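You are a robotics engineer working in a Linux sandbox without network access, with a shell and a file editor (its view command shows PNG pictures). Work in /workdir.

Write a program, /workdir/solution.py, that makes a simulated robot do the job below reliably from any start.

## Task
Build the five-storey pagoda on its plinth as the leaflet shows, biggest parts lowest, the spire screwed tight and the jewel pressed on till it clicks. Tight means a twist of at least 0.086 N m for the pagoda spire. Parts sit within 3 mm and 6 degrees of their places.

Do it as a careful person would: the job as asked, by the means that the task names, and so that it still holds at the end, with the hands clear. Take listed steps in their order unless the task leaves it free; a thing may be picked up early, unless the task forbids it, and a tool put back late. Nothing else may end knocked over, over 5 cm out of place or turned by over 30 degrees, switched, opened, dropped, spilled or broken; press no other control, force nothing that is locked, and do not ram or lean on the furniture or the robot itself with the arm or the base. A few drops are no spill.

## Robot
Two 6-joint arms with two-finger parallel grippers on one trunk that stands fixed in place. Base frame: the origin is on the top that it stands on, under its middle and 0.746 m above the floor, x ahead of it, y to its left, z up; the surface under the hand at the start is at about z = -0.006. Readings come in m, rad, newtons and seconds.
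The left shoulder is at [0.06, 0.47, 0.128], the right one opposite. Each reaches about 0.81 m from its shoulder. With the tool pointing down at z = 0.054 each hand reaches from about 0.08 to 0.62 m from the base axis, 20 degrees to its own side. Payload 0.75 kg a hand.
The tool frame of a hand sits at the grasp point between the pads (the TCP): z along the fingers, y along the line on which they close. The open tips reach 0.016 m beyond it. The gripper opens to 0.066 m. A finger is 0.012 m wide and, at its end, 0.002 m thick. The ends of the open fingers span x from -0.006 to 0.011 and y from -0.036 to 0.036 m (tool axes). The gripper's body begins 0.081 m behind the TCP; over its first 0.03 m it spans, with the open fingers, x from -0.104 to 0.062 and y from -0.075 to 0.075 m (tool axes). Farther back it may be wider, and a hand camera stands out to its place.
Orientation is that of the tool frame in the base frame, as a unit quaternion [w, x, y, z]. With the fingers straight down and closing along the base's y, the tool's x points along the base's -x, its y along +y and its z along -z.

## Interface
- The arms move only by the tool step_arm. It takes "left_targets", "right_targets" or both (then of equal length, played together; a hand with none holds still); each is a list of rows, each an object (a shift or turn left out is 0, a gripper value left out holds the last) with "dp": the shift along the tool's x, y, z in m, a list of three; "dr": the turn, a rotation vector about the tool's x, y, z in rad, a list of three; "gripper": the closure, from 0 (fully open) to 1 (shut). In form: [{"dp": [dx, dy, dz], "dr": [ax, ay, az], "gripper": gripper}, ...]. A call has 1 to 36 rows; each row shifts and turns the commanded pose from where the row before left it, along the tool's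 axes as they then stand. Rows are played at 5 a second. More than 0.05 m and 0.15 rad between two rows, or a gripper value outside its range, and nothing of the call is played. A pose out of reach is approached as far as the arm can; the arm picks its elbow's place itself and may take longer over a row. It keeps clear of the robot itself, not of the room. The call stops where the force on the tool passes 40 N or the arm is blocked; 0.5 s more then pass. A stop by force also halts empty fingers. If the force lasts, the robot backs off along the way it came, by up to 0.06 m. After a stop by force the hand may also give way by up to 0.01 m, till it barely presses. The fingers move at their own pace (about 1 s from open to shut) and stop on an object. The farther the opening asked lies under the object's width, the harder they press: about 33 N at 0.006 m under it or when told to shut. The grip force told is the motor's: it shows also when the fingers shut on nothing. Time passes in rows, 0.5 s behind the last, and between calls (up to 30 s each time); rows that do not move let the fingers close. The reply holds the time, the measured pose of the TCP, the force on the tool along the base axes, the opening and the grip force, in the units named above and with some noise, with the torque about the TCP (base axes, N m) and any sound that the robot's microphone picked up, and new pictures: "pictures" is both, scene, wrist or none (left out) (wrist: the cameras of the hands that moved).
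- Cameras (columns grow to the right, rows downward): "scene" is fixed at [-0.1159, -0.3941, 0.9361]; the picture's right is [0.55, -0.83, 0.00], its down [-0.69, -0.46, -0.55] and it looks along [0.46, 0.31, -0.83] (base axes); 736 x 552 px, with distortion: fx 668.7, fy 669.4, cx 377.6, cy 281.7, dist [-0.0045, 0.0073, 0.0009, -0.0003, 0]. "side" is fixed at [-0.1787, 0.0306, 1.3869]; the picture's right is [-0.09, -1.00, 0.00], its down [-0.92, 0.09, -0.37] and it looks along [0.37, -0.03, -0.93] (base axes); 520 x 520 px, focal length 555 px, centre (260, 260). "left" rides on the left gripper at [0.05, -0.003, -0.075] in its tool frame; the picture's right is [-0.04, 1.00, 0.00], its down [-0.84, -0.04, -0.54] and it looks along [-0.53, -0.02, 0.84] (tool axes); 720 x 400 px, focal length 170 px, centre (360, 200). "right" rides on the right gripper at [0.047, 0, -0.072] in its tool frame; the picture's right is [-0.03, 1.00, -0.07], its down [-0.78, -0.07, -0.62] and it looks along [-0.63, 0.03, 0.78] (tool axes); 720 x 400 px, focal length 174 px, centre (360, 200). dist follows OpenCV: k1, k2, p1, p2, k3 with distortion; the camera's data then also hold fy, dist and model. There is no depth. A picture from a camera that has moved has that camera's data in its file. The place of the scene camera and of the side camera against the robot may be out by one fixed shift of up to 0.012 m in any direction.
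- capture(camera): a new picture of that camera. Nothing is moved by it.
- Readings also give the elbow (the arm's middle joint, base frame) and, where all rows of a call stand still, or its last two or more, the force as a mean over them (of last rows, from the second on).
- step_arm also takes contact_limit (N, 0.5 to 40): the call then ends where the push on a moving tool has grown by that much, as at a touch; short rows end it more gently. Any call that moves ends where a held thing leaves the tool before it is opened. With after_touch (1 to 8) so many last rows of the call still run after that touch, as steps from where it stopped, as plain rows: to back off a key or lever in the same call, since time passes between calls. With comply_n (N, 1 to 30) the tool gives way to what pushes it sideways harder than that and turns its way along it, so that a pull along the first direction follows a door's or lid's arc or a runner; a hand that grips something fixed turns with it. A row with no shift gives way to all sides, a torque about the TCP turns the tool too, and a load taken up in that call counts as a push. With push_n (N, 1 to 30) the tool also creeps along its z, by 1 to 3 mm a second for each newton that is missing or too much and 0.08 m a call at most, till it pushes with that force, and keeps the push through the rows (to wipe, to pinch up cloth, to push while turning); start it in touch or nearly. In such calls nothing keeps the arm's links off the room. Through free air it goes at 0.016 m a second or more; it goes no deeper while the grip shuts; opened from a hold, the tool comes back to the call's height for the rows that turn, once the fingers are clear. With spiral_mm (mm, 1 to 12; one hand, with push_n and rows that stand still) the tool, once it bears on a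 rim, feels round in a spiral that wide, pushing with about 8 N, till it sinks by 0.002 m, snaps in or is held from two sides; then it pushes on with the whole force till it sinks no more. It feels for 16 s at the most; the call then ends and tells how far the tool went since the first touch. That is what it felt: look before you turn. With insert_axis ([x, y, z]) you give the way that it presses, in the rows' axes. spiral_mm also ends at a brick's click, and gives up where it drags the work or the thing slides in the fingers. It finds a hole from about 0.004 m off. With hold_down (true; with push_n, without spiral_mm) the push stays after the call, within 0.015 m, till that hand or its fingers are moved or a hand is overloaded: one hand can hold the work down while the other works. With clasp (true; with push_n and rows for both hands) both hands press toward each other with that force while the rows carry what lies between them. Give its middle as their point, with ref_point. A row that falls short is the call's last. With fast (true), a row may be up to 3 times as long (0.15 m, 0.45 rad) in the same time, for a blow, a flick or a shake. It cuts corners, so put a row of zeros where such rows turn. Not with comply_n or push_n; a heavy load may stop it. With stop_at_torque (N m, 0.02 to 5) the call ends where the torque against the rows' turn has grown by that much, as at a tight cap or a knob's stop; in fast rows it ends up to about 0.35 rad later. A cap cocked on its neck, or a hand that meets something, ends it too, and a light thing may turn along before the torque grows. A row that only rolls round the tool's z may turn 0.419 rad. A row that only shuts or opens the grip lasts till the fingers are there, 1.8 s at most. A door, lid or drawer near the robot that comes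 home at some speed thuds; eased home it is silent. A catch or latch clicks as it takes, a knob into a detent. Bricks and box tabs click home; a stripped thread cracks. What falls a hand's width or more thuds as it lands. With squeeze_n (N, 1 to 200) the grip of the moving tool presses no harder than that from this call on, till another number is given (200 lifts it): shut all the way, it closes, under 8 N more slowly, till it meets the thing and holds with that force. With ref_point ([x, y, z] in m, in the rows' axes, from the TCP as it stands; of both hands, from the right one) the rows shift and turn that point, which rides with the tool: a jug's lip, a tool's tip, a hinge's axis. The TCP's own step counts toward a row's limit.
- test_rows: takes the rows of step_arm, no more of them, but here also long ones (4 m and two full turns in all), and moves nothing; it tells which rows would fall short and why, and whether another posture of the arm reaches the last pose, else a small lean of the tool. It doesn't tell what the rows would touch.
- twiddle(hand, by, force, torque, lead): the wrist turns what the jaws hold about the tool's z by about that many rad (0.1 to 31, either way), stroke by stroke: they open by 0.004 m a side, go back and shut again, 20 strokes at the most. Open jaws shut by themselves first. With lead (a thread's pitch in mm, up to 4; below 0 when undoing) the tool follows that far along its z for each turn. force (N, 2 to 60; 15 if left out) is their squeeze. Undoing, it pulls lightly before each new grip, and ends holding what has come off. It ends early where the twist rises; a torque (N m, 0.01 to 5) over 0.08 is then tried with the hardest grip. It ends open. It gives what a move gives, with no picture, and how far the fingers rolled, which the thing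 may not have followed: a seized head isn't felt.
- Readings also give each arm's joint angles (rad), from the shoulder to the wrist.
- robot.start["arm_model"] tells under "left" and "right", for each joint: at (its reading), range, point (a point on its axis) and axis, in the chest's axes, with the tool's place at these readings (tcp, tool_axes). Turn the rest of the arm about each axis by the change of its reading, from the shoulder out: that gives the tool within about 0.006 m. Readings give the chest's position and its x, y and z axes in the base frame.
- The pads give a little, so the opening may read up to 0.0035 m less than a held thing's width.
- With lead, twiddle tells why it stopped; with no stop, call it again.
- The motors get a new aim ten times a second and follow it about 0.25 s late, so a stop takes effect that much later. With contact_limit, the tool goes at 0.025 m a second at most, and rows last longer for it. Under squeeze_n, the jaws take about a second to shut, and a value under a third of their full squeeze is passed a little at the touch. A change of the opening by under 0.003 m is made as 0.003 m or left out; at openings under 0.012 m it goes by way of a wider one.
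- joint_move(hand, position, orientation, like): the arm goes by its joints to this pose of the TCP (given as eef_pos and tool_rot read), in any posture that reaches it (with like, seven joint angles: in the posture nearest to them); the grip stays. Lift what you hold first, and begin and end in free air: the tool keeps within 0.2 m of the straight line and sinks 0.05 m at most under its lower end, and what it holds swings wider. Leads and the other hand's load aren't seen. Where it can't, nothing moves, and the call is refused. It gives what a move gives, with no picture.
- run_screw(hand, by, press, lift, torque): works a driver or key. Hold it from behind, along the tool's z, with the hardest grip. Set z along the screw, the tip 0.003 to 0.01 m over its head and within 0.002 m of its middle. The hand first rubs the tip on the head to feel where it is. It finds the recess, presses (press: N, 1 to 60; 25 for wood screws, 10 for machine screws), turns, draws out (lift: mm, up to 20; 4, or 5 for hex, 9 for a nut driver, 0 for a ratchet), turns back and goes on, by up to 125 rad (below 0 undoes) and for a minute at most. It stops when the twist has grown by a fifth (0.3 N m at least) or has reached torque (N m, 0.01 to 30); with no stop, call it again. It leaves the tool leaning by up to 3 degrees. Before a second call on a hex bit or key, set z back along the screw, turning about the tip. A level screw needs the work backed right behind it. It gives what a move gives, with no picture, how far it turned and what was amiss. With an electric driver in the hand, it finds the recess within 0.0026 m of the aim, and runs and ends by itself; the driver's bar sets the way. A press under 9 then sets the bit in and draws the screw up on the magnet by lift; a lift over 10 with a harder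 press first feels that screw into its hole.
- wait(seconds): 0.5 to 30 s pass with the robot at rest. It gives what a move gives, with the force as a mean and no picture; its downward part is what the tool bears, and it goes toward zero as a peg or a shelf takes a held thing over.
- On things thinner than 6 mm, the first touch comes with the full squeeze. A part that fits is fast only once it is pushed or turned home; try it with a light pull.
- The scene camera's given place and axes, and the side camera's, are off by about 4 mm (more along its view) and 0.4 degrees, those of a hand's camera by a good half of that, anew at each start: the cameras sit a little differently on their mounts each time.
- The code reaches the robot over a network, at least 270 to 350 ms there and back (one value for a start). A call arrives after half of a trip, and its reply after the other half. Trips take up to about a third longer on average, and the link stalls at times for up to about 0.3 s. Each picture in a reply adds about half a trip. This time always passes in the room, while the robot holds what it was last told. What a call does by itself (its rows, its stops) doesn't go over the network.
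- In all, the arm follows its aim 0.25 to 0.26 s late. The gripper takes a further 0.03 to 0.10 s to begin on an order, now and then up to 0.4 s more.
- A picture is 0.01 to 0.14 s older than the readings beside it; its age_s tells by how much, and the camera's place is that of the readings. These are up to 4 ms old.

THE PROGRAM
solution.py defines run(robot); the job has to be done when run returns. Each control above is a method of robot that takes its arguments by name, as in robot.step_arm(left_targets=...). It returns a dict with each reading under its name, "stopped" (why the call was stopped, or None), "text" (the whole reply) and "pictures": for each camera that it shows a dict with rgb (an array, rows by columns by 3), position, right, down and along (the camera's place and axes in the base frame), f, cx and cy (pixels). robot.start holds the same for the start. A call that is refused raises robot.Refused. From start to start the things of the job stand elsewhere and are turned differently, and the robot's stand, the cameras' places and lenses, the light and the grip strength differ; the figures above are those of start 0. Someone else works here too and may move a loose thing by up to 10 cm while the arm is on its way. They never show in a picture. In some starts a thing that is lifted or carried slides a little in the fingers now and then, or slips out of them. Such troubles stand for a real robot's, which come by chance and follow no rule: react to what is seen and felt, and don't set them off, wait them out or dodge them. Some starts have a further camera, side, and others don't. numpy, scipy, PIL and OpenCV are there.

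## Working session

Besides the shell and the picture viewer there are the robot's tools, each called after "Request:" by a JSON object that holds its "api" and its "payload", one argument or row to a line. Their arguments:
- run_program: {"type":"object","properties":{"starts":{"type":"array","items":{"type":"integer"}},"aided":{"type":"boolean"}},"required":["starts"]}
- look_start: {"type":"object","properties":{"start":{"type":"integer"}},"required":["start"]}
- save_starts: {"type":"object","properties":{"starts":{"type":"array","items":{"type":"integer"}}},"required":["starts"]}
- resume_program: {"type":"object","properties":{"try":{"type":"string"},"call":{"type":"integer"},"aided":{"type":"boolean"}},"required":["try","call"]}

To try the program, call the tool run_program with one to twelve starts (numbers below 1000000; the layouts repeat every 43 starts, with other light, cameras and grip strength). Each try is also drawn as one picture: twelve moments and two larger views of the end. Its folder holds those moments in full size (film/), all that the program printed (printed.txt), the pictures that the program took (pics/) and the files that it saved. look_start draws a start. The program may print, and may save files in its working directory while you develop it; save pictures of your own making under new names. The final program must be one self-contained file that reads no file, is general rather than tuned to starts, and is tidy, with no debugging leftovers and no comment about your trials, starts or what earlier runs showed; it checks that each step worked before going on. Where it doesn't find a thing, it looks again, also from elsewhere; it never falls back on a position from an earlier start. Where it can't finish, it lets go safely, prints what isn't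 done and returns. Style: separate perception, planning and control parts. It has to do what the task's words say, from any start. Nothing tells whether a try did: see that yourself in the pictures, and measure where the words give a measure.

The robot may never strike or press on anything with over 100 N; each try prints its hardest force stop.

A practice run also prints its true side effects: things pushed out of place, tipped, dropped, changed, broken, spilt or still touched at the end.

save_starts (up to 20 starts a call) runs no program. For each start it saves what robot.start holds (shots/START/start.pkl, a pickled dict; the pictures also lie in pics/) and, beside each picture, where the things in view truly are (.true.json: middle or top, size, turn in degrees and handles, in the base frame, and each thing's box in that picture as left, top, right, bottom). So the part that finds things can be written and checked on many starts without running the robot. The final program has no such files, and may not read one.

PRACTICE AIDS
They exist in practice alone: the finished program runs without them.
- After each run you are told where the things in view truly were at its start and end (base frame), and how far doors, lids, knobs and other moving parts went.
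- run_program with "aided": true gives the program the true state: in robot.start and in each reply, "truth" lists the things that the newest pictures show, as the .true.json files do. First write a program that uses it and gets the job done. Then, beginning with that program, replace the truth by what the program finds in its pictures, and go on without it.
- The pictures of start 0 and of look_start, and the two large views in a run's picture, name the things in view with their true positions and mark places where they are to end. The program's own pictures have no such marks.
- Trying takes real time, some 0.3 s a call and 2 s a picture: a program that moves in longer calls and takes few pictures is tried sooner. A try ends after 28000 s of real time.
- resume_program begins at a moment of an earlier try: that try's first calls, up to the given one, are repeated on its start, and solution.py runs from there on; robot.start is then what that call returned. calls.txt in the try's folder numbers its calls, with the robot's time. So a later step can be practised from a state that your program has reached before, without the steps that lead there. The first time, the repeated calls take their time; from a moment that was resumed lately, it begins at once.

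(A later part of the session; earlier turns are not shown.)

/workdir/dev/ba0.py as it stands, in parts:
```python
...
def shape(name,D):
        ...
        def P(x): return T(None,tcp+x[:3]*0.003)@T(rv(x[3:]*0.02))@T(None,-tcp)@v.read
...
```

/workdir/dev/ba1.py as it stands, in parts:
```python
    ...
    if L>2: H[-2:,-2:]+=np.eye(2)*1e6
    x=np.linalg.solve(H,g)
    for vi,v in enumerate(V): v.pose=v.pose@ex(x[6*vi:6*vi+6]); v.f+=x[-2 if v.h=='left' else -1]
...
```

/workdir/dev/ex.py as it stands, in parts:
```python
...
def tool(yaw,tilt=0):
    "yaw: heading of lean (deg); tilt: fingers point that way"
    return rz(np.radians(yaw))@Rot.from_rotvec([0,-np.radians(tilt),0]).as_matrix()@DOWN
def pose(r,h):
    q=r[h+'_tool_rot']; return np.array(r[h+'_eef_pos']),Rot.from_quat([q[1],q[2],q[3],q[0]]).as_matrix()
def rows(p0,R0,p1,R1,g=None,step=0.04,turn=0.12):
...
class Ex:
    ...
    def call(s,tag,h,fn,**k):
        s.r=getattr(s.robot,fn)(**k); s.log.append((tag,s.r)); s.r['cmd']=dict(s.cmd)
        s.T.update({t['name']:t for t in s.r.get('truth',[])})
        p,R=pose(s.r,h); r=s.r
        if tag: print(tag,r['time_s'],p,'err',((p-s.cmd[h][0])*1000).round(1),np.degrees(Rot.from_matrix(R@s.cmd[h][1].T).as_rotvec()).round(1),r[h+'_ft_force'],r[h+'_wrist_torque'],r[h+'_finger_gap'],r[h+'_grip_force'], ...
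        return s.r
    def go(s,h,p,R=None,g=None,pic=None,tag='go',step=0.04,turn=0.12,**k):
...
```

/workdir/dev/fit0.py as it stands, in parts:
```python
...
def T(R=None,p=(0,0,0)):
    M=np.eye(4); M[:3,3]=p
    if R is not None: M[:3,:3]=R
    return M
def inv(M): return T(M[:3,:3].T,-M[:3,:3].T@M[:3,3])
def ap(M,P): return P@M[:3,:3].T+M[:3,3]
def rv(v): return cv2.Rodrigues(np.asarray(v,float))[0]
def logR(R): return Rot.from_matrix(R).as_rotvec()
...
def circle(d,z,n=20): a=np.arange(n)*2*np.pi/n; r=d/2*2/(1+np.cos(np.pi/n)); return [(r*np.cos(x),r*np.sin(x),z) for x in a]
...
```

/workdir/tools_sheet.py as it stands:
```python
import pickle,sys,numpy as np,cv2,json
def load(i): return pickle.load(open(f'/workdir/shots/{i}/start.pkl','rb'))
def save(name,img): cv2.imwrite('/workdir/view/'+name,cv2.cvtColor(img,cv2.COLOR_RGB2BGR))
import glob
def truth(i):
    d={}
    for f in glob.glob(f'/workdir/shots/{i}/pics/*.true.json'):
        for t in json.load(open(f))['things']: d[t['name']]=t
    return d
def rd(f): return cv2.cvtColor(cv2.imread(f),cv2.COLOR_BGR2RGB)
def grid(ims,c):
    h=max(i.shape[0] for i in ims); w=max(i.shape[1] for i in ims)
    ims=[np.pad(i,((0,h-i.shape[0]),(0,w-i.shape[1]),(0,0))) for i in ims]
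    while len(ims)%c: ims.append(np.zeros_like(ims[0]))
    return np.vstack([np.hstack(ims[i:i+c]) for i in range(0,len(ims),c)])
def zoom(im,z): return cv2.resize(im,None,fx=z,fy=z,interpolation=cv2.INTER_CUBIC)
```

View /workdir/view/sheet.png

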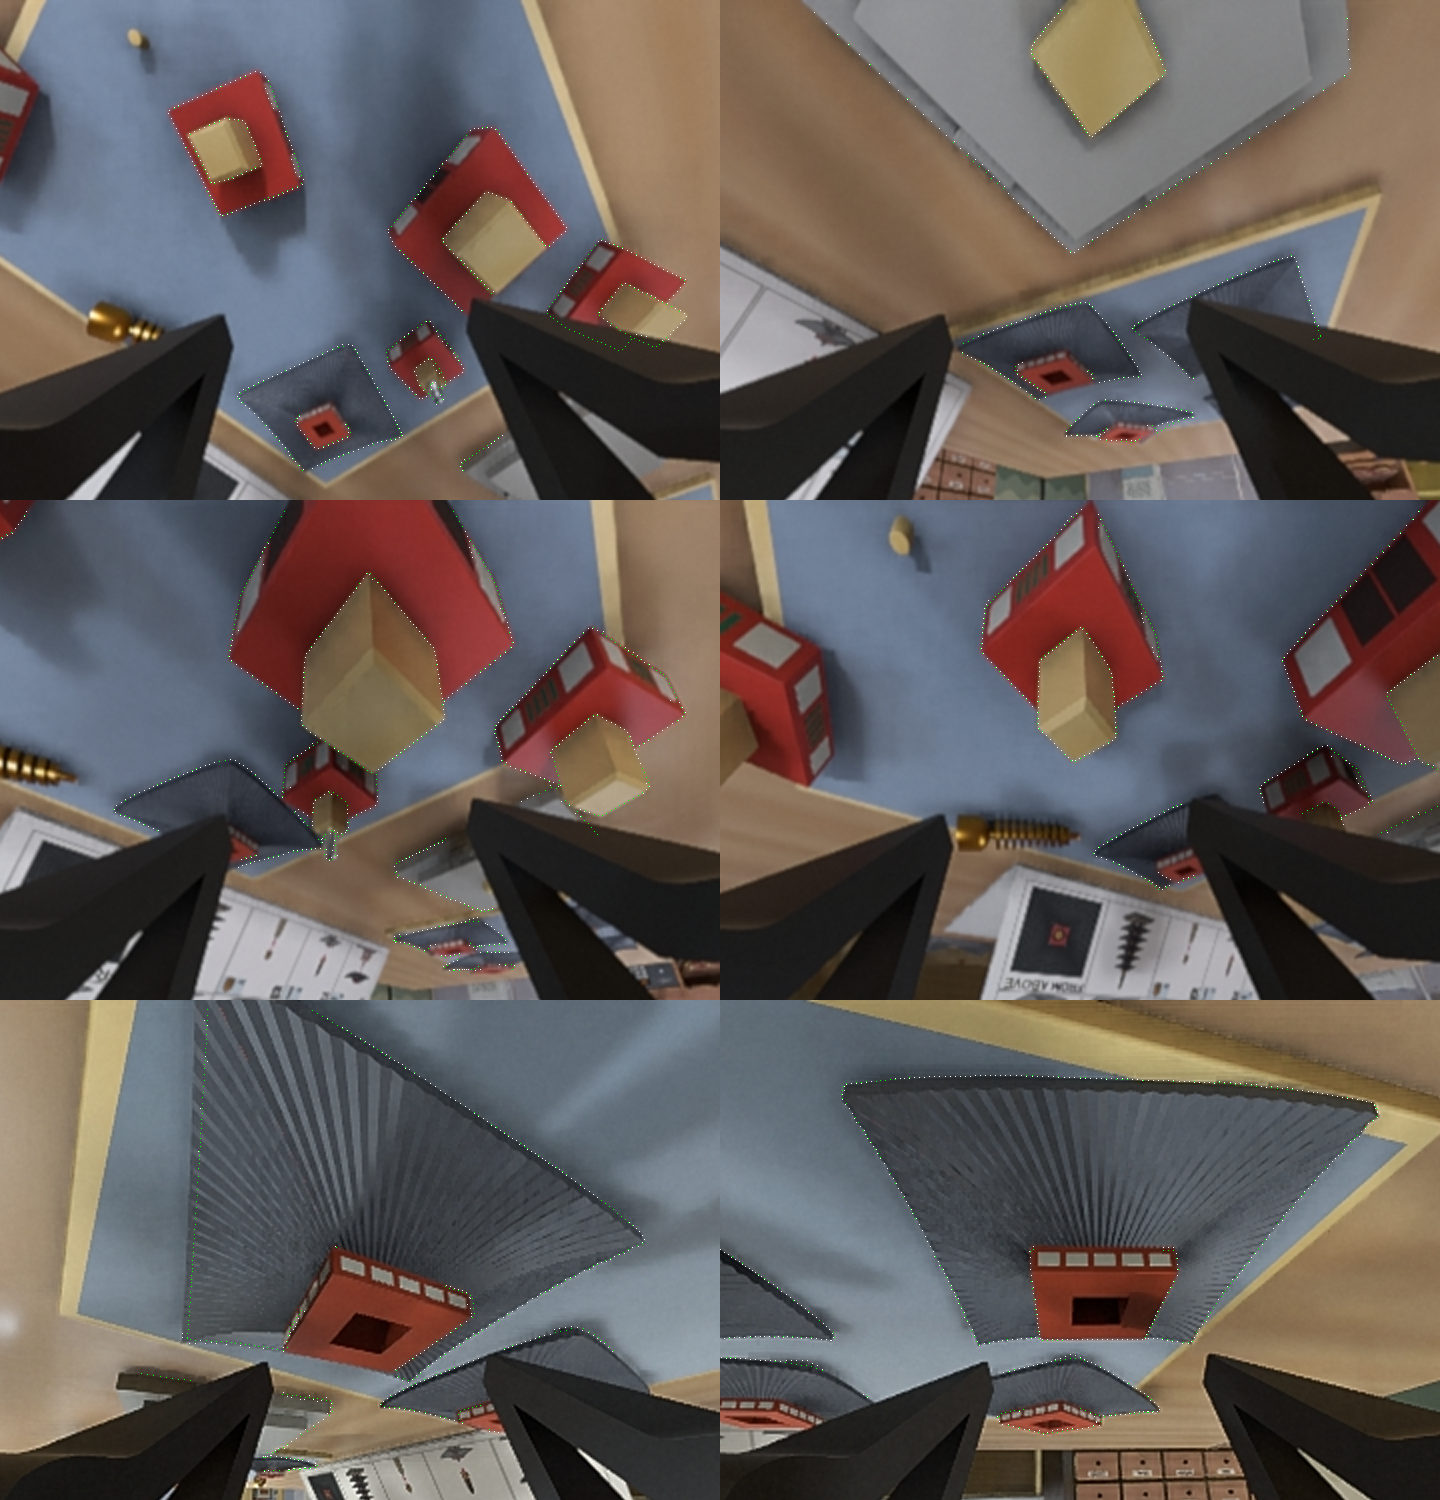

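```bash
cd /workdir; sed -i "s/^    x=np.linalg.solve(H,g)/    for k,val in (('pph',28.7),('rh',18.55),('studz',50.2)):\n        j=6*nv+6*no+keys.index(k); H[j,j]+=1e6; g[j]+=1e6*(val-D[k])\n    x=np.linalg.solve(H,g)/" dev/ba1.py; python3 dev/ba1.py ba1.pkl "[8,8,6,4,3,2,2,2]" | grep -v "^[0-9]* \(left\|right\)" | tail -12
cat > dev/kin0.py <<'E'
from ba0 import *
from scipy.optimize import least_squares
JJ=[0,1,3,4,5,6]
class Kin:
    def __init__(s,m):
        s.at=np.array(m['at'])[JJ]; s.P=np.array(m['point'])[JJ]+[0,0,0.128]; s.A=np.array(m['axis'])[JJ]; s.A/=np.linalg.norm(s.A,axis=1)[:,None]
        U,_,Vt=np.linalg.svd(np.array(m['tool_axes']).T); s.M=T(U@Vt,np.array(m['tcp'])+[0,0,0.128]); s.rng=np.array(m['range'])[JJ]
    def fk(s,q):
        G=np.eye(4); P=[];A=[]
        for p,a,d in zip(s.P,s.A,q-s.at):
            P.append(ap(G,p)); A.append(G[:3,:3]@a); R=rv(a*d); G=G@T(R,p-R@p)
        return G@s.M,np.array(P),np.array(A)
def toolpose(r,h):
    q=r[h+'_tool_rot']; return T(Rot.from_quat([q[1],q[2],q[3],q[0]]).as_matrix(),r[h+'_eef_pos'])
def grav(M,P,A):
    ms=[(0.8,(P[1]+P[2])/2,2),(0.75,(P[2]+P[4])/2,3),(0.9,ap(M,np.array([-0.01,0,-0.115])),6)]
    return np.array([sum(A[j]@np.cross(c-P[j],[0,0,-9.81*m]) for m,c,n in ms if j<n) for j in range(6)])
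if __name__=='__main__':
  V,O,O0,D=pickle.load(open('/workdir/dev/ba1.pkl','rb'))
  for h in ('right','left'):
    K=Kin(load(0)['arm_model'][h])
    for opts in (['off','cam'],['off','cam','base'],['off','cam','sag'],['off','cam','base','sag'],['off','cam','base','sag','sign']):
        X=[];Y=[];ids=[]
        for v in V:
            if v.h!=h or np.median(np.abs(v.res))>0.26: continue
            q=np.array(v.r[h+'_joint angles'])[JJ]; M,P,A=K.fk(q); Tl=toolpose(v.r,h); tcp=Tl[:3,3]; R=Tl[:3,:3]
            if opts==['off','cam'] and v.i%9==0: print('fk err',(M[:3,3]-tcp)*1000,np.degrees(logR(M[:3,:3]@R.T)),'cam in tool',(inv(Tl)@v.read)[:3,3]*1000,np.degrees(logR((inv(Tl)@v.read)[:3,:3])))
            E=v.pose@inv(v.read); y=np.r_[ap(E,tcp)-tcp,logR(E[:3,:3])]
            J=np.vstack([np.cross(A,tcp-P).T,A.T]); g=grav(M,P,A)
            B=dict(off=J*0.05,cam=np.kron(np.diag([0.002,0.005]),R),base=np.eye(6)[:,:3]*0.02,sag=J*g*np.array([.01,.01,.01,.03,.03,.03]),sign=J*np.tanh(g/0.05)*0.005)
            W=np.array([1/.0005]*3+[1/.002]*3); X.append(np.hstack([B[o] for o in opts])*W[:,None]); Y.append(y*W); ids.append(v.i)
        X=np.vstack(X);Y=np.hstack(Y); x=np.linalg.solve(X.T@X+np.eye(X.shape[1]),X.T@Y); r=(Y-X@x).reshape(-1,6)/W*np.array([1000]*3+[57.3]*3)
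        print(h,opts,r.std(0),x)
    if h=='right': print(np.c_[ids,r])
E
python3 dev/kin0.py
```

```text
7 2 20399 0.18934449553489685 173.71001126874646 169.92395748044396
{'pw0': 119.73, 'ph0': 9.93, 'pw1': 97.38, 'ph1': 18.68, 'ppw': 27.0, 'pph': 28.7, 'ch': 1.94, 'chz': 2.59, 'sh0': 27.8, 'sh': 20.04, 'pl': 27.58, 'pl4': 17.36, 'stud': 4.26, 'studz': 50.2, 'cz': 11.65, 'rh': 18.55, 'ez0': -0.02, 'ez1': 2.9, 'eup': 3.68, 'eout': -0.07, 'bw': 19.5, 'bh': 14.0, 'r0': 18.0, 'r8': 10.0, 'z0': 21.0, 'z8': 58.0, 'sw0': 53.5, 'pw_0': 24.23, 'rw0': 119.15, 'cw0': 52.03, 'hw0': 25.0, 'sw1': 47.9, 'pw_1': 21.0, 'rw1': 110.28, 'cw1': 46.16, 'hw1': 22.0, 'sw2': 42.32, 'pw_2': 17.69, 'rw2': 100.41, 'cw2': 40.85, 'hw2': 19.0, 'sw3': 36.74, 'pw_3': 14.44, 'rw3': 91.28, 'cw3': 35.37, 'hw3': 16.0, 'sw4': 31.25, 'pw_4': 11.22, 'rw4': 82.22, 'cw4': 26.1, 'hw4': 12.0}
pagoda plinth [313.13 -64.72  -5.34] [0.13 0.28 0.91]
biggest pagoda storey [ 258.53 -267.7     0.88] [0.53 0.3  0.13]
biggest pagoda roof [490.86 250.97   1.56] [-0.14 -0.03 -0.19]
big pagoda roof [453.    76.72   1.51] [ 0.   -0.28 -0.24]
medium pagoda storey [ 229.09 -180.88    1.  ] [ 0.09  0.12 -0.25]
medium pagoda roof [327.85 123.05   1.62] [-0.15  0.05 -0.13]
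small pagoda storey [ 301.72 -363.39    1.17] [-0.28 -0.39 -0.08]
small pagoda roof [342.07 278.16   1.74] [ 0.07  0.16 -0.01]
smallest pagoda storey [ 321.77 -230.07    0.89] [-0.23 -0.07 -0.11]
smallest pagoda roof [ 397.99 -247.13    0.72] [-0.01 -0.13 -0.03]
fk err [-0.39 -0.57 -0.17] [-0.08  0.02 -0.1 ] cam in tool [ 47.57   0.14 -72.43] [-32.96 -28.32  89.35]
fk err [-0.25 -0.56 -0.74] [-0.15  0.12  0.04] cam in tool [ 47.89   0.07 -72.38] [-32.94 -28.29  89.22]
fk err [-0.45  0.35 -0.5 ] [0.01 0.09 0.  ] cam in tool [ 47.38   0.08 -72.33] [-32.94 -28.17  89.3 ]
fk err [0.21 0.04 0.05] [-0.04 -0.07  0.01] cam in tool [ 47.56   0.1  -72.47] [-32.93 -28.3   89.28]
right ['off', 'cam'] [0.44 0.68 0.78 0.24 0.15 0.12] [ 0.12  0.1  -0.12 -0.52  0.24 -0.72 -0.69 -0.91  0.59 -0.57  0.12 -0.08]
right ['off', 'cam', 'base'] [0.26 0.55 0.32 0.21 0.14 0.13] [ 0.21 -0.04  0.02 -0.51  0.26 -0.65 -0.64 -0.9  -0.05 -0.33  0.04 -0.05  0.16  0.03 -0.08]
right ['off', 'cam', 'sag'] [0.42 0.7  0.44 0.23 0.16 0.13] [ 0.13  0.22 -0.16 -0.52  0.24 -0.7  -0.58 -0.93  0.42 -0.64  0.15 -0.08  0.   -0.09  0.04 -0.19 -0.11 -0.07]
right ['off', 'cam', 'base', 'sag'] [0.27 0.54 0.32 0.2  0.12 0.13] [ 0.21 -0.02  0.06 -0.51  0.31 -0.65 -0.57 -0.91 -0.55 -0.32  0.39 -0.05  0.15  0.02 -0.16  0.   -0.01 -0.12 -0.3  -0.25 -0.06]
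right ['off', 'cam', 'base', 'sag', 'sign'] [0.27 0.54 0.32 0.2  0.12 0.13] [ 0.21 -0.02  0.05 -0.51  0.3  -0.65 -0.58 -0.91 -0.55 -0.32  0.38 -0.05  0.15  0.02 -0.15  0.   -0.01 -0.11 -0.3  -0.25 -0.06  0.   -0.    0.01  0.    0.02 -0.19]
[[ 0.    0.08 -0.15  0.84 -0.28 -0.   -0.02]
 [ 1.    0.49 -0.14 -0.24  0.    0.05  0.01]
 [ 2.    0.08  1.05 -0.4  -0.31  0.01  0.08]
 [ 3.   -0.19 -0.08  0.1  -0.06  0.02  0.09]
 [ 4.    0.25 -0.38 -0.05  0.16 -0.04  0.02]
 [ 5.   -0.37  0.37  0.12 -0.15  0.01  0.06]
 [ 6.    0.06  0.    0.19  0.12  0.19  0.04]
 [ 7.    0.08 -0.43 -0.14  0.05  0.   -0.07]
 [ 8.    0.23 -0.54 -0.1   0.07  0.01  0.07]
 [ 9.   -0.15 -2.   -0.8   0.77 -0.26  0.49]
 [10.   -0.29  0.24  0.06 -0.06 -0.11  0.04]
 [11.    0.25 -0.24  0.39  0.16 -0.07 -0.11]
 [12.    0.19  0.07 -0.04  0.13  0.08 -0.06]
 [13.    0.1   0.35 -0.1   0.02 -0.01 -0.17]
 [14.   -0.35  0.71 -0.42  0.   -0.03 -0.17]
 [16.    0.55  0.16 -0.03 -0.2   0.46 -0.12]
 [17.    0.29  0.26  0.13  0.18  0.13  0.02]
 [18.    0.15 -0.02  0.32  0.21  0.14  0.07]
 [20.   -0.35 -0.08 -0.19  0.03 -0.02  0.02]
 [21.    0.16 -0.22 -0.21  0.14  0.08  0.11]
 [22.   -0.49 -0.18 -0.02 -0.01 -0.17  0.03]
 [23.   -0.28 -0.26 -0.18 -0.09  0.07  0.11]
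 [26.   -0.15 -0.13 -0.22 -0.03 -0.04 -0.03]
 [27.   -0.26  0.19  0.27 -0.07  0.05  0.04]
 [28.    0.06  0.23 -0.   -0.11  0.09  0.13]
 [29.    0.15  0.43  0.16 -0.08 -0.01 -0.  ]
 [30.   -0.29  0.77  0.59 -0.26 -0.02 -0.19]]
fk err [ 0.05 -0.29  0.09] [-0.06 -0.02  0.09] cam in tool [ 49.61  -3.4  -73.83] [-25.12 -25.98  89.71]
left ['off', 'cam'] [0.33 0.21 0.35 0.05 0.07 0.03] [-0.03 -0.04  0.07  0.13 -0.08  0.2   1.44 -0.39 -1.6  -0.52  0.99 -0.04]
left ['off', 'cam', 'base'] [0.32 0.15 0.23 0.04 0.07 0.04] [-0.05  0.04  0.    0.13 -0.09  0.18  1.44 -0.39 -1.47 -0.47  0.98 -0.03 -0.05  0.02  0.05]
left ['off', 'cam', 'sag'] [0.34 0.23 0.22 0.06 0.07 0.03] [-0.03 -0.12  0.13  0.13 -0.08  0.2   1.46 -0.39 -1.55 -0.53  1.07 -0.04  0.    0.06 -0.09 -0.07 -0.02  0.01]
left ['off', 'cam', 'base', 'sag'] [0.33 0.14 0.19 0.05 0.07 0.03] [-0.05 -0.02  0.06  0.13 -0.09  0.18  1.45 -0.4  -1.47 -0.49  1.04 -0.03 -0.05  0.01  0.03  0.    0.03 -0.08 -0.06  0.01  0.01]
left ['off', 'cam', 'base', 'sag', 'sign'] [0.33 0.14 0.2  0.04 0.07 0.03] [-0.05 -0.01  0.07  0.14 -0.09  0.19  1.39 -0.39 -1.45 -0.52  0.92 -0.03 -0.05  0.01  0.04  0.    0.03 -0.09 -0.23  0.01  0.01  0.   -0.    0.01  0.24  0.09  0.02]
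```

```bash
cd /workdir
cat > solution.py <<'E'
import sys; sys.path[:0]=['/workdir/dev','/workdir']
from ex import *
import kin0
from kin0 import Kin,JJ,toolpose,logR
def qest(K,r,h):
    q0=np.array(r[h+'_joint angles'])[JJ]; M,P,A=K.fk(q0); Tl=toolpose(r,h)
    J=np.vstack([np.cross(A,M[:3,3]-P).T/0.00005,A.T/0.0007,np.eye(6)/0.0003]); y=np.r_[(Tl[:3,3]-M[:3,3])/0.00005,logR(Tl[:3,:3]@M[:3,:3].T)/0.0007,np.zeros(6)]
    return q0+np.linalg.lstsq(J,y,rcond=None)[0]
def ik(K,p,R,q):
    for _ in range(20):
        M,P,A=K.fk(q); J=np.vstack([np.cross(A,M[:3,3]-P).T,A.T]); q=q+np.linalg.solve(J,np.r_[p-M[:3,3],logR(R@M[:3,:3].T)])
    return q
def run(robot):
    e=Ex(robot); h='right'; K=Kin(robot.start['arm_model'][h])
    e.go(h,[0.33,-0.1,0.2],tool(50,25))
    q0=ik(K,*e.cmd[h],qest(K,e.r,h))
    def to(ds,pr=True):
        rs=[]
        for d in ds:
            M=K.fk(q0+d)[0]; rs+=rows(*e.cmd[h],M[:3,3],M[:3,:3]); e.cmd[h]=(M[:3,3],M[:3,:3])
        r=e.call('',h,'step_arm',right_targets=rs)
        print(np.round(np.mean(d)*1000,1),((qest(K,r,h)-q0)*1000).round(1),((np.array(r[h+'_joint angles'])[JJ]-q0)*1000).round(),((r[h+'_eef_pos']-e.cmd[h][0])*1000).round(1),r[h+'_ft_force'])
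    for d in list(range(0,22,2))+list(range(18,-22,-2))+[0,20,0,-20]: to([d/1000])
    print('dither')
    for a,n in((0.02,12),(-0.02,12),(0.02,24),(-0.02,24)):
        to([a*(1-i/n)*(-1)**i for i in range(n+1)])
    for a,n in((0.016,8),(-0.016,8),(0.016,16),(-0.016,16)):
        to([a*(1-i/n)*(-1)**i for i in range(n+1) for _ in (0,1)])
E
```

```text
(no output)
```

Request:
{"api": "run_program", "payload": {
  "starts": [0]
}}

```text
start 0: the program ran to its end; ended at 83 s after 44 calls; force stops 0; side effects: none; picture: runs/006_start0/film.png
truly, at the start (base frame, m): pagoda plinth middle [0.313, -0.065, 0.008], turned -89.0 degrees; biggest pagoda storey middle [0.258, -0.268, 0.028], turned -180.0 degrees; biggest pagoda roof middle [0.491, 0.251, 0.011], turned -149.0 degrees; big pagoda storey middle [0.357, -0.465, 0.022], turned -5.0 degrees; big pagoda roof middle [0.453, 0.077, 0.011], turned 79.0 degrees; medium pagoda storey middle [0.229, -0.181, 0.025], turned -161.0 degrees; medium pagoda roof middle [0.328, 0.123, 0.011], turned 92.0 degrees; small pagoda storey middle [0.302, -0.363, 0.025], turned -31.0 degrees; small pagoda roof middle [0.342, 0.278, 0.011], turned -4.0 degrees; smallest pagoda storey middle [0.322, -0.23, 0.026], turned -98.0 degrees; smallest pagoda roof middle [0.398, -0.247, 0.01], turned 67.0 degrees; pagoda spire middle [0.41, -0.352, 0.009], turned -177.0 degrees; spire jewel middle [0.208, -0.38, 0.01], turned 172.0 degrees; storey board middle [0.319, -0.31, 0.001], turned -99.0 degrees; roof board middle [0.404, 0.175, -0.002], turned -103.0 degrees
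truly, at the end (base frame, m): pagoda plinth middle [0.313, -0.065, 0.008], turned -89.0 degrees; biggest pagoda storey middle [0.258, -0.268, 0.028], turned -180.0 degrees; biggest pagoda roof middle [0.491, 0.251, 0.011], turned -149.0 degrees; big pagoda storey middle [0.357, -0.465, 0.022], turned -5.0 degrees; big pagoda roof middle [0.453, 0.077, 0.011], turned 79.0 degrees; medium pagoda storey middle [0.229, -0.181, 0.025], turned -161.0 degrees; medium pagoda roof middle [0.328, 0.123, 0.011], turned 92.0 degrees; small pagoda storey middle [0.302, -0.363, 0.025], turned -31.0 degrees; small pagoda roof middle [0.342, 0.278, 0.011], turned -4.0 degrees; smallest pagoda storey middle [0.322, -0.23, 0.026], turned -98.0 degrees; smallest pagoda roof middle [0.398, -0.247, 0.01], turned 67.0 degrees; pagoda spire middle [0.41, -0.352, 0.009], turned -177.0 degrees; spire jewel middle [0.208, -0.38, 0.01], turned 172.0 degrees; storey board middle [0.319, -0.31, 0.001], turned -99.0 degrees; pagoda leaflet middle [0.607, -0.155, 0.126], turned -102.0 degrees; roof board middle [0.404, 0.175, -0.002], turned -103.0 degrees
.5] [  2.  20.   7. -10.   7.   1.] [ -0.4  -1.9 -12.3] [0.8, -0.1, -1.2]
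-2.0 [  2.2  19.3   8.  -16.2   5.3   0.7] [  2.  20.   7. -16.   5.   1.] [ -0.9  -2.1 -14. ] [0.4, 1.9, -0.8]
-4.0 [  0.3  14.9   8.  -16.2  -5.5  -1.4] [  0.  14.   7. -16.  -5.  -1.] [ -0.6  -0.9 -13. ] [1.2, 2.1, 0.5]
-6.0 [ -3.3  14.6   6.5 -16.4  -5.7  -6.5] [ -3.  14.   6. -16.  -5.  -6.] [ -0.4  -1.4 -14.2] [-0.3, -0.2, -1.2]
-8.0 [ -3.8  14.3  -0.9 -24.6  -3.5   1.5] [ -3.  14.  -1. -24.  -3.   2.] [  0.4  -1.1 -13.2] [0.6, 0.5, -1.5]
-10.0 [ -3.2  13.2  -1.2 -24.8  -5.7   0.3] [ -3.  13.  -1. -24.  -5.   1.] [ -1.   -0.4 -14.3] [0.0, 0.6, -2.2]
-12.0 [ -5.3  12.2  -6.8 -26.6  -5.3  -4.7] [ -5.  13.  -7. -26.  -5.  -4.] [ -0.8  -0.  -13.6] [1.2, 1.3, -0.4]
-14.0 [ -6.5  11.   -7.7 -28.   -5.4  -8.2] [ -7.  11.  -8. -28.  -5.  -8.] [ -1.4  -0.1 -14.6] [-0.7, -0.6, -1.5]
-16.0 [ -9.9   3.2  -8.2 -28.1 -14.4 -13.4] [-10.   4.  -8. -28. -14. -13.] [ -0.9   0.2 -11.9] [1.1, 2.1, -0.7]
-18.0 [-12.4   1.9  -8.4 -36.7 -14.9  -8.5] [-14.   2.  -8. -37. -14.  -8.] [ -0.1  -1.  -13. ] [0.1, 1.1, -1.2]
-20.0 [-14.2   2.3 -11.4 -35.  -14.6 -11.5] [-15.   2. -12. -35. -14. -11.] [ -0.6  -0.6 -14. ] [1.1, 1.1, -1.1]
0.0 [  0.9   1.7  -6.7 -16.1   1.5   0.5] [  0.   2.  -7. -16.   2.   1.] [ 2.6 -0.2  1.8] [0.3, 0.9, 1.2]
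20.0 [21.2 20.6 17.   3.4 14.2 22.4] [21. 21. 16.  4. 14. 23.] [2.9 0.2 1.4] [0.5, -1.3, 0.9]
0.0 [  7.7  23.8   6.1 -17.1  10.1  15.5] [  7.  23.   6. -17.  11.  16.] [ -1.4  -0.9 -13.9] [-0.6, 0.5, -1.0]
-20.0 [ -8.2   0.9  -9.3 -38.5 -10.6  -4.5] [ -8.   0. -10. -38. -10.  -4.] [ -3.   -0.3 -14.5] [0.2, 0.3, -1.1]
dither
0.0 [  4.6  11.3   2.1 -19.1   6.1  10.5] [  4.  11.   2. -19.   7.  11.] [ 0.5 -1.2 -6.3] [0.2, 0.9, 0.8]
0.0 [  5.8  11.6   4.2 -17.5  -0.7  10.6] [  6.  11.   4. -17.  -0.  11.] [ 0.3 -0.1 -6.7] [0.7, 2.3, 0.7]
0.0 [  5.7  11.3   2.8 -21.6   6.8  17.2] [  6.  11.   2. -21.   7.  18.] [ 0.3 -1.5 -6.6] [0.9, -0.1, -1.0]
0.0 [  2.5   6.2   0.2 -12.1   4.5   1.7] [  2.   6.   0. -12.   5.   2.] [ 0.5 -0.8 -3.2] [1.4, 0.1, 1.7]
0.0 [  7.    8.5   1.4 -17.6   1.2  12.4] [  7.   9.   2. -17.   2.  13.] [-0.1  0.3 -4.3] [-0.6, 0.1, -1.0]
0.0 [  7.2   7.8   3.5 -21.6   5.8  14.4] [  7.   7.   4. -21.   7.  15.] [-0.3 -1.1 -5.2] [-0.9, -1.7, -1.0]
0.0 [  4.7  13.7  -1.1 -13.9   8.    5.7] [  4.  13.  -1. -14.   9.   6.] [ 0.1 -0.2 -6.4] [0.8, -0.2, 0.2]
0.0 [  4.8  10.9   3.  -17.3   5.   10.4] [  4.  11.   2. -17.   5.  11.] [ 0.1 -1.1 -6.4] [1.3, 0.9, 0.5]
```

```bash
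cd /workdir; head -24 $(ls -d runs/* | tail -1)/printed.txt
```

```text
go 2.8 [ 0.33 -0.11  0.19] err [-1.9 -5.1 -5.5] [-1.3 -0.  -0.3] [-0.7, -2.4, 0.2] [-0.06, 0.05, -0.01] 0.066 0.2 None {}
0.0 [  3.7  -2.5  16.5 -16.3   3.5   7.7] [  4.  -3.  16. -16.   4.   8.] [-1.7 -4.3 -5.3] [-1.2, -3.1, -0.5]
2.0 [  3.9  -1.6  16.1 -16.5   3.7   7.7] [  4.  -1.  16. -16.   4.   8.] [-0.3 -4.4 -3.6] [-0.7, -1.4, -0.2]
4.0 [  3.8   6.   11.1 -14.1   8.4   8.8] [  4.   6.  11. -14.   9.   9.] [ 1.3 -3.6 -3.8] [-1.7, -2.3, -1.2]
6.0 [  4.3   6.   10.8 -12.3   6.4  10.5] [  4.   6.  11. -12.   7.  11.] [ 2.5 -3.1 -1.7] [0.4, 0.0, 0.6]
8.0 [  7.9   6.4  11.3 -12.2   6.3  17.4] [  7.   6.  11. -12.   7.  18.] [ 2.5 -2.3 -0.2] [-0.8, 0.9, 2.3]
10.0 [ 9.3  9.7 13.7 -7.3  6.5 19.5] [ 9.  9. 13. -7.  7. 20.] [ 2.5 -2.  -0.9] [-0.2, -0.7, 0.3]
12.0 [11.9 13.2 13.1 -7.  11.3 17.8] [11. 13. 13. -7. 12. 18.] [ 2.6 -1.8 -0.8] [-1.1, -1.2, 0.2]
14.0 [14.1 13.9 15.2 -2.2 15.8 22.7] [14. 13. 14. -2. 16. 23.] [ 1.9 -2.  -0.4] [-0.1, -0.1, -0.9]
16.0 [14.4 14.2 17.9 -0.3 15.1 22.6] [14. 14. 18. -0. 16. 23.] [ 2.7 -2.2  0.3] [0.3, 0.1, 1.3]
18.0 [19.9 17.1 20.2 -2.3 18.  28.4] [20. 16. 20. -2. 19. 29.] [ 1.9 -1.8 -0.3] [-0.8, -0.6, 0.4]
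20.0 [23.  17.9 24.7  3.5 17.  24.6] [23. 18. 25.  4. 18. 25.] [ 0.9 -1.3 -0.4] [-0.3, -0.1, 0.3]
18.0 [23.5 19.5 24.6  3.7 17.1 21.4] [23. 20. 25.  4. 18. 22.] [-0.8 -1.  -2.9] [-0.7, -0.5, -0.1]
16.0 [23.6 19.6 24.5  3.6 18.2 21.4] [23. 20. 25.  4. 19. 22.] [-2.3 -1.  -4.8] [-1.4, -1.3, -1.3]
14.0 [19.4 20.  24.   3.3 16.7 22.6] [20. 20. 25.  4. 18. 23.] [-1.8 -1.6 -6.5] [-0.7, -1.0, 0.8]
12.0 [16.8 19.8 20.4  2.1 11.7 17.7] [16. 20. 20.  2. 12. 18.] [-1.3 -0.9 -6.6] [0.1, 0.2, 0.4]
10.0 [13.1 19.7 20.5  1.8 11.9 14.6] [13. 20. 20.  2. 12. 15.] [-1.3 -1.9 -8.4] [-1.2, -0.9, -1.0]
8.0 [12.6 20.  20.1 -9.6 11.5 15.6] [13. 20. 20. -9. 12. 16.] [ -0.8  -2.7 -10.1] [-0.6, -0.7, -0.1]
6.0 [ 9.8 19.3 17.6 -5.1 11.3 12.4] [ 9. 20. 18. -5. 12. 13.] [ -1.5  -2.4 -10.7] [-0.9, -0.3, -1.3]
4.0 [ 10.4  19.8  14.5 -14.4  10.8  12.6] [ 11.  20.  14. -14.  11.  13.] [ -1.3  -2.3 -11.5] [-0.8, 0.9, 0.0]
2.0 [  5.7  19.5  14.1 -12.3   6.5   5.8] [  6.  20.  14. -12.   7.   6.] [ -0.8  -2.5 -12.7] [-0.5, 0.3, -1.1]
0.0 [  2.2  19.6   7.7 -10.4   7.    0.5] [  2.  20.   7. -10.   7.   1.] [ -0.4  -1.9 -12.3] [0.8, -0.1, -1.2]
-2.0 [  2.2  19.3   8.  -16.2   5.3   0.7] [  2.  20.   7. -16.   5.   1.] [ -0.9  -2.1 -14. ] [0.4, 1.9, -0.8]
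-4.0 [  0.3  14.9   8.  -16.2  -5.5  -1.4] [  0.  14.   7. -16.  -5.  -1.] [ -0.6  -0.9 -13. ] [1.2, 2.1, 0.5]
```

```bash
cd /workdir
cat >> tools_sheet.py <<'E'
def crop(im,x0,y0,x1,y1,z,step=10,gam=1):
    c=zoom(im[y0:y1,x0:x1],z)
    if gam!=1: c=(255*(c/255.)**gam).astype(np.uint8)
    for x in range(-(-x0//step)*step,x1,step):
        X=int((x-x0+0.5)*z); cv2.putText(c,str(x),(X-12,12),0,0.35,(255,255,0),1)
        for y in range(-(-y0//step)*step,y1,step): cv2.circle(c,(X,int((y-y0+0.5)*z)),1,(0,255,0),-1)
    for y in range(-(-y0//step)*step,y1,step): cv2.putText(c,str(y),(0,int((y-y0+0.5)*z)+4),0,0.35,(255,255,0),1)
    return c
E
python3 -c "
from tools_sheet import *
L=pickle.load(open('runs/005_start0/log.pkl','rb'))
im=L[37][1]['pictures']['left']['rgb']
save('sheet.png',grid([crop(im,160,170,580,380,3.3,20,0.6),crop(im,270,175,470,245,7,10,0.6)],1))
ims=[crop(L[24][1]['pictures']['right']['rgb'],200,0,500,100,4,20),crop(L[25][1]['pictures']['right']['rgb'],230,20,470,130,5,20),crop(L[7][1]['pictures']['right']['rgb'],130,35,280,105,8,20),np.hstack([crop(L[30][1]['pictures']['right']['rgb'],330,20,400,100,5),crop(L[10][1]['pictures']['right']['rgb'],290,0,360,80,5),crop(L[27][1]['pictures']['right']['rgb'],310,110,380,190,5)])]
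save('sheet2.png',grid(ims,1))
"
```

```text
(no output)
```

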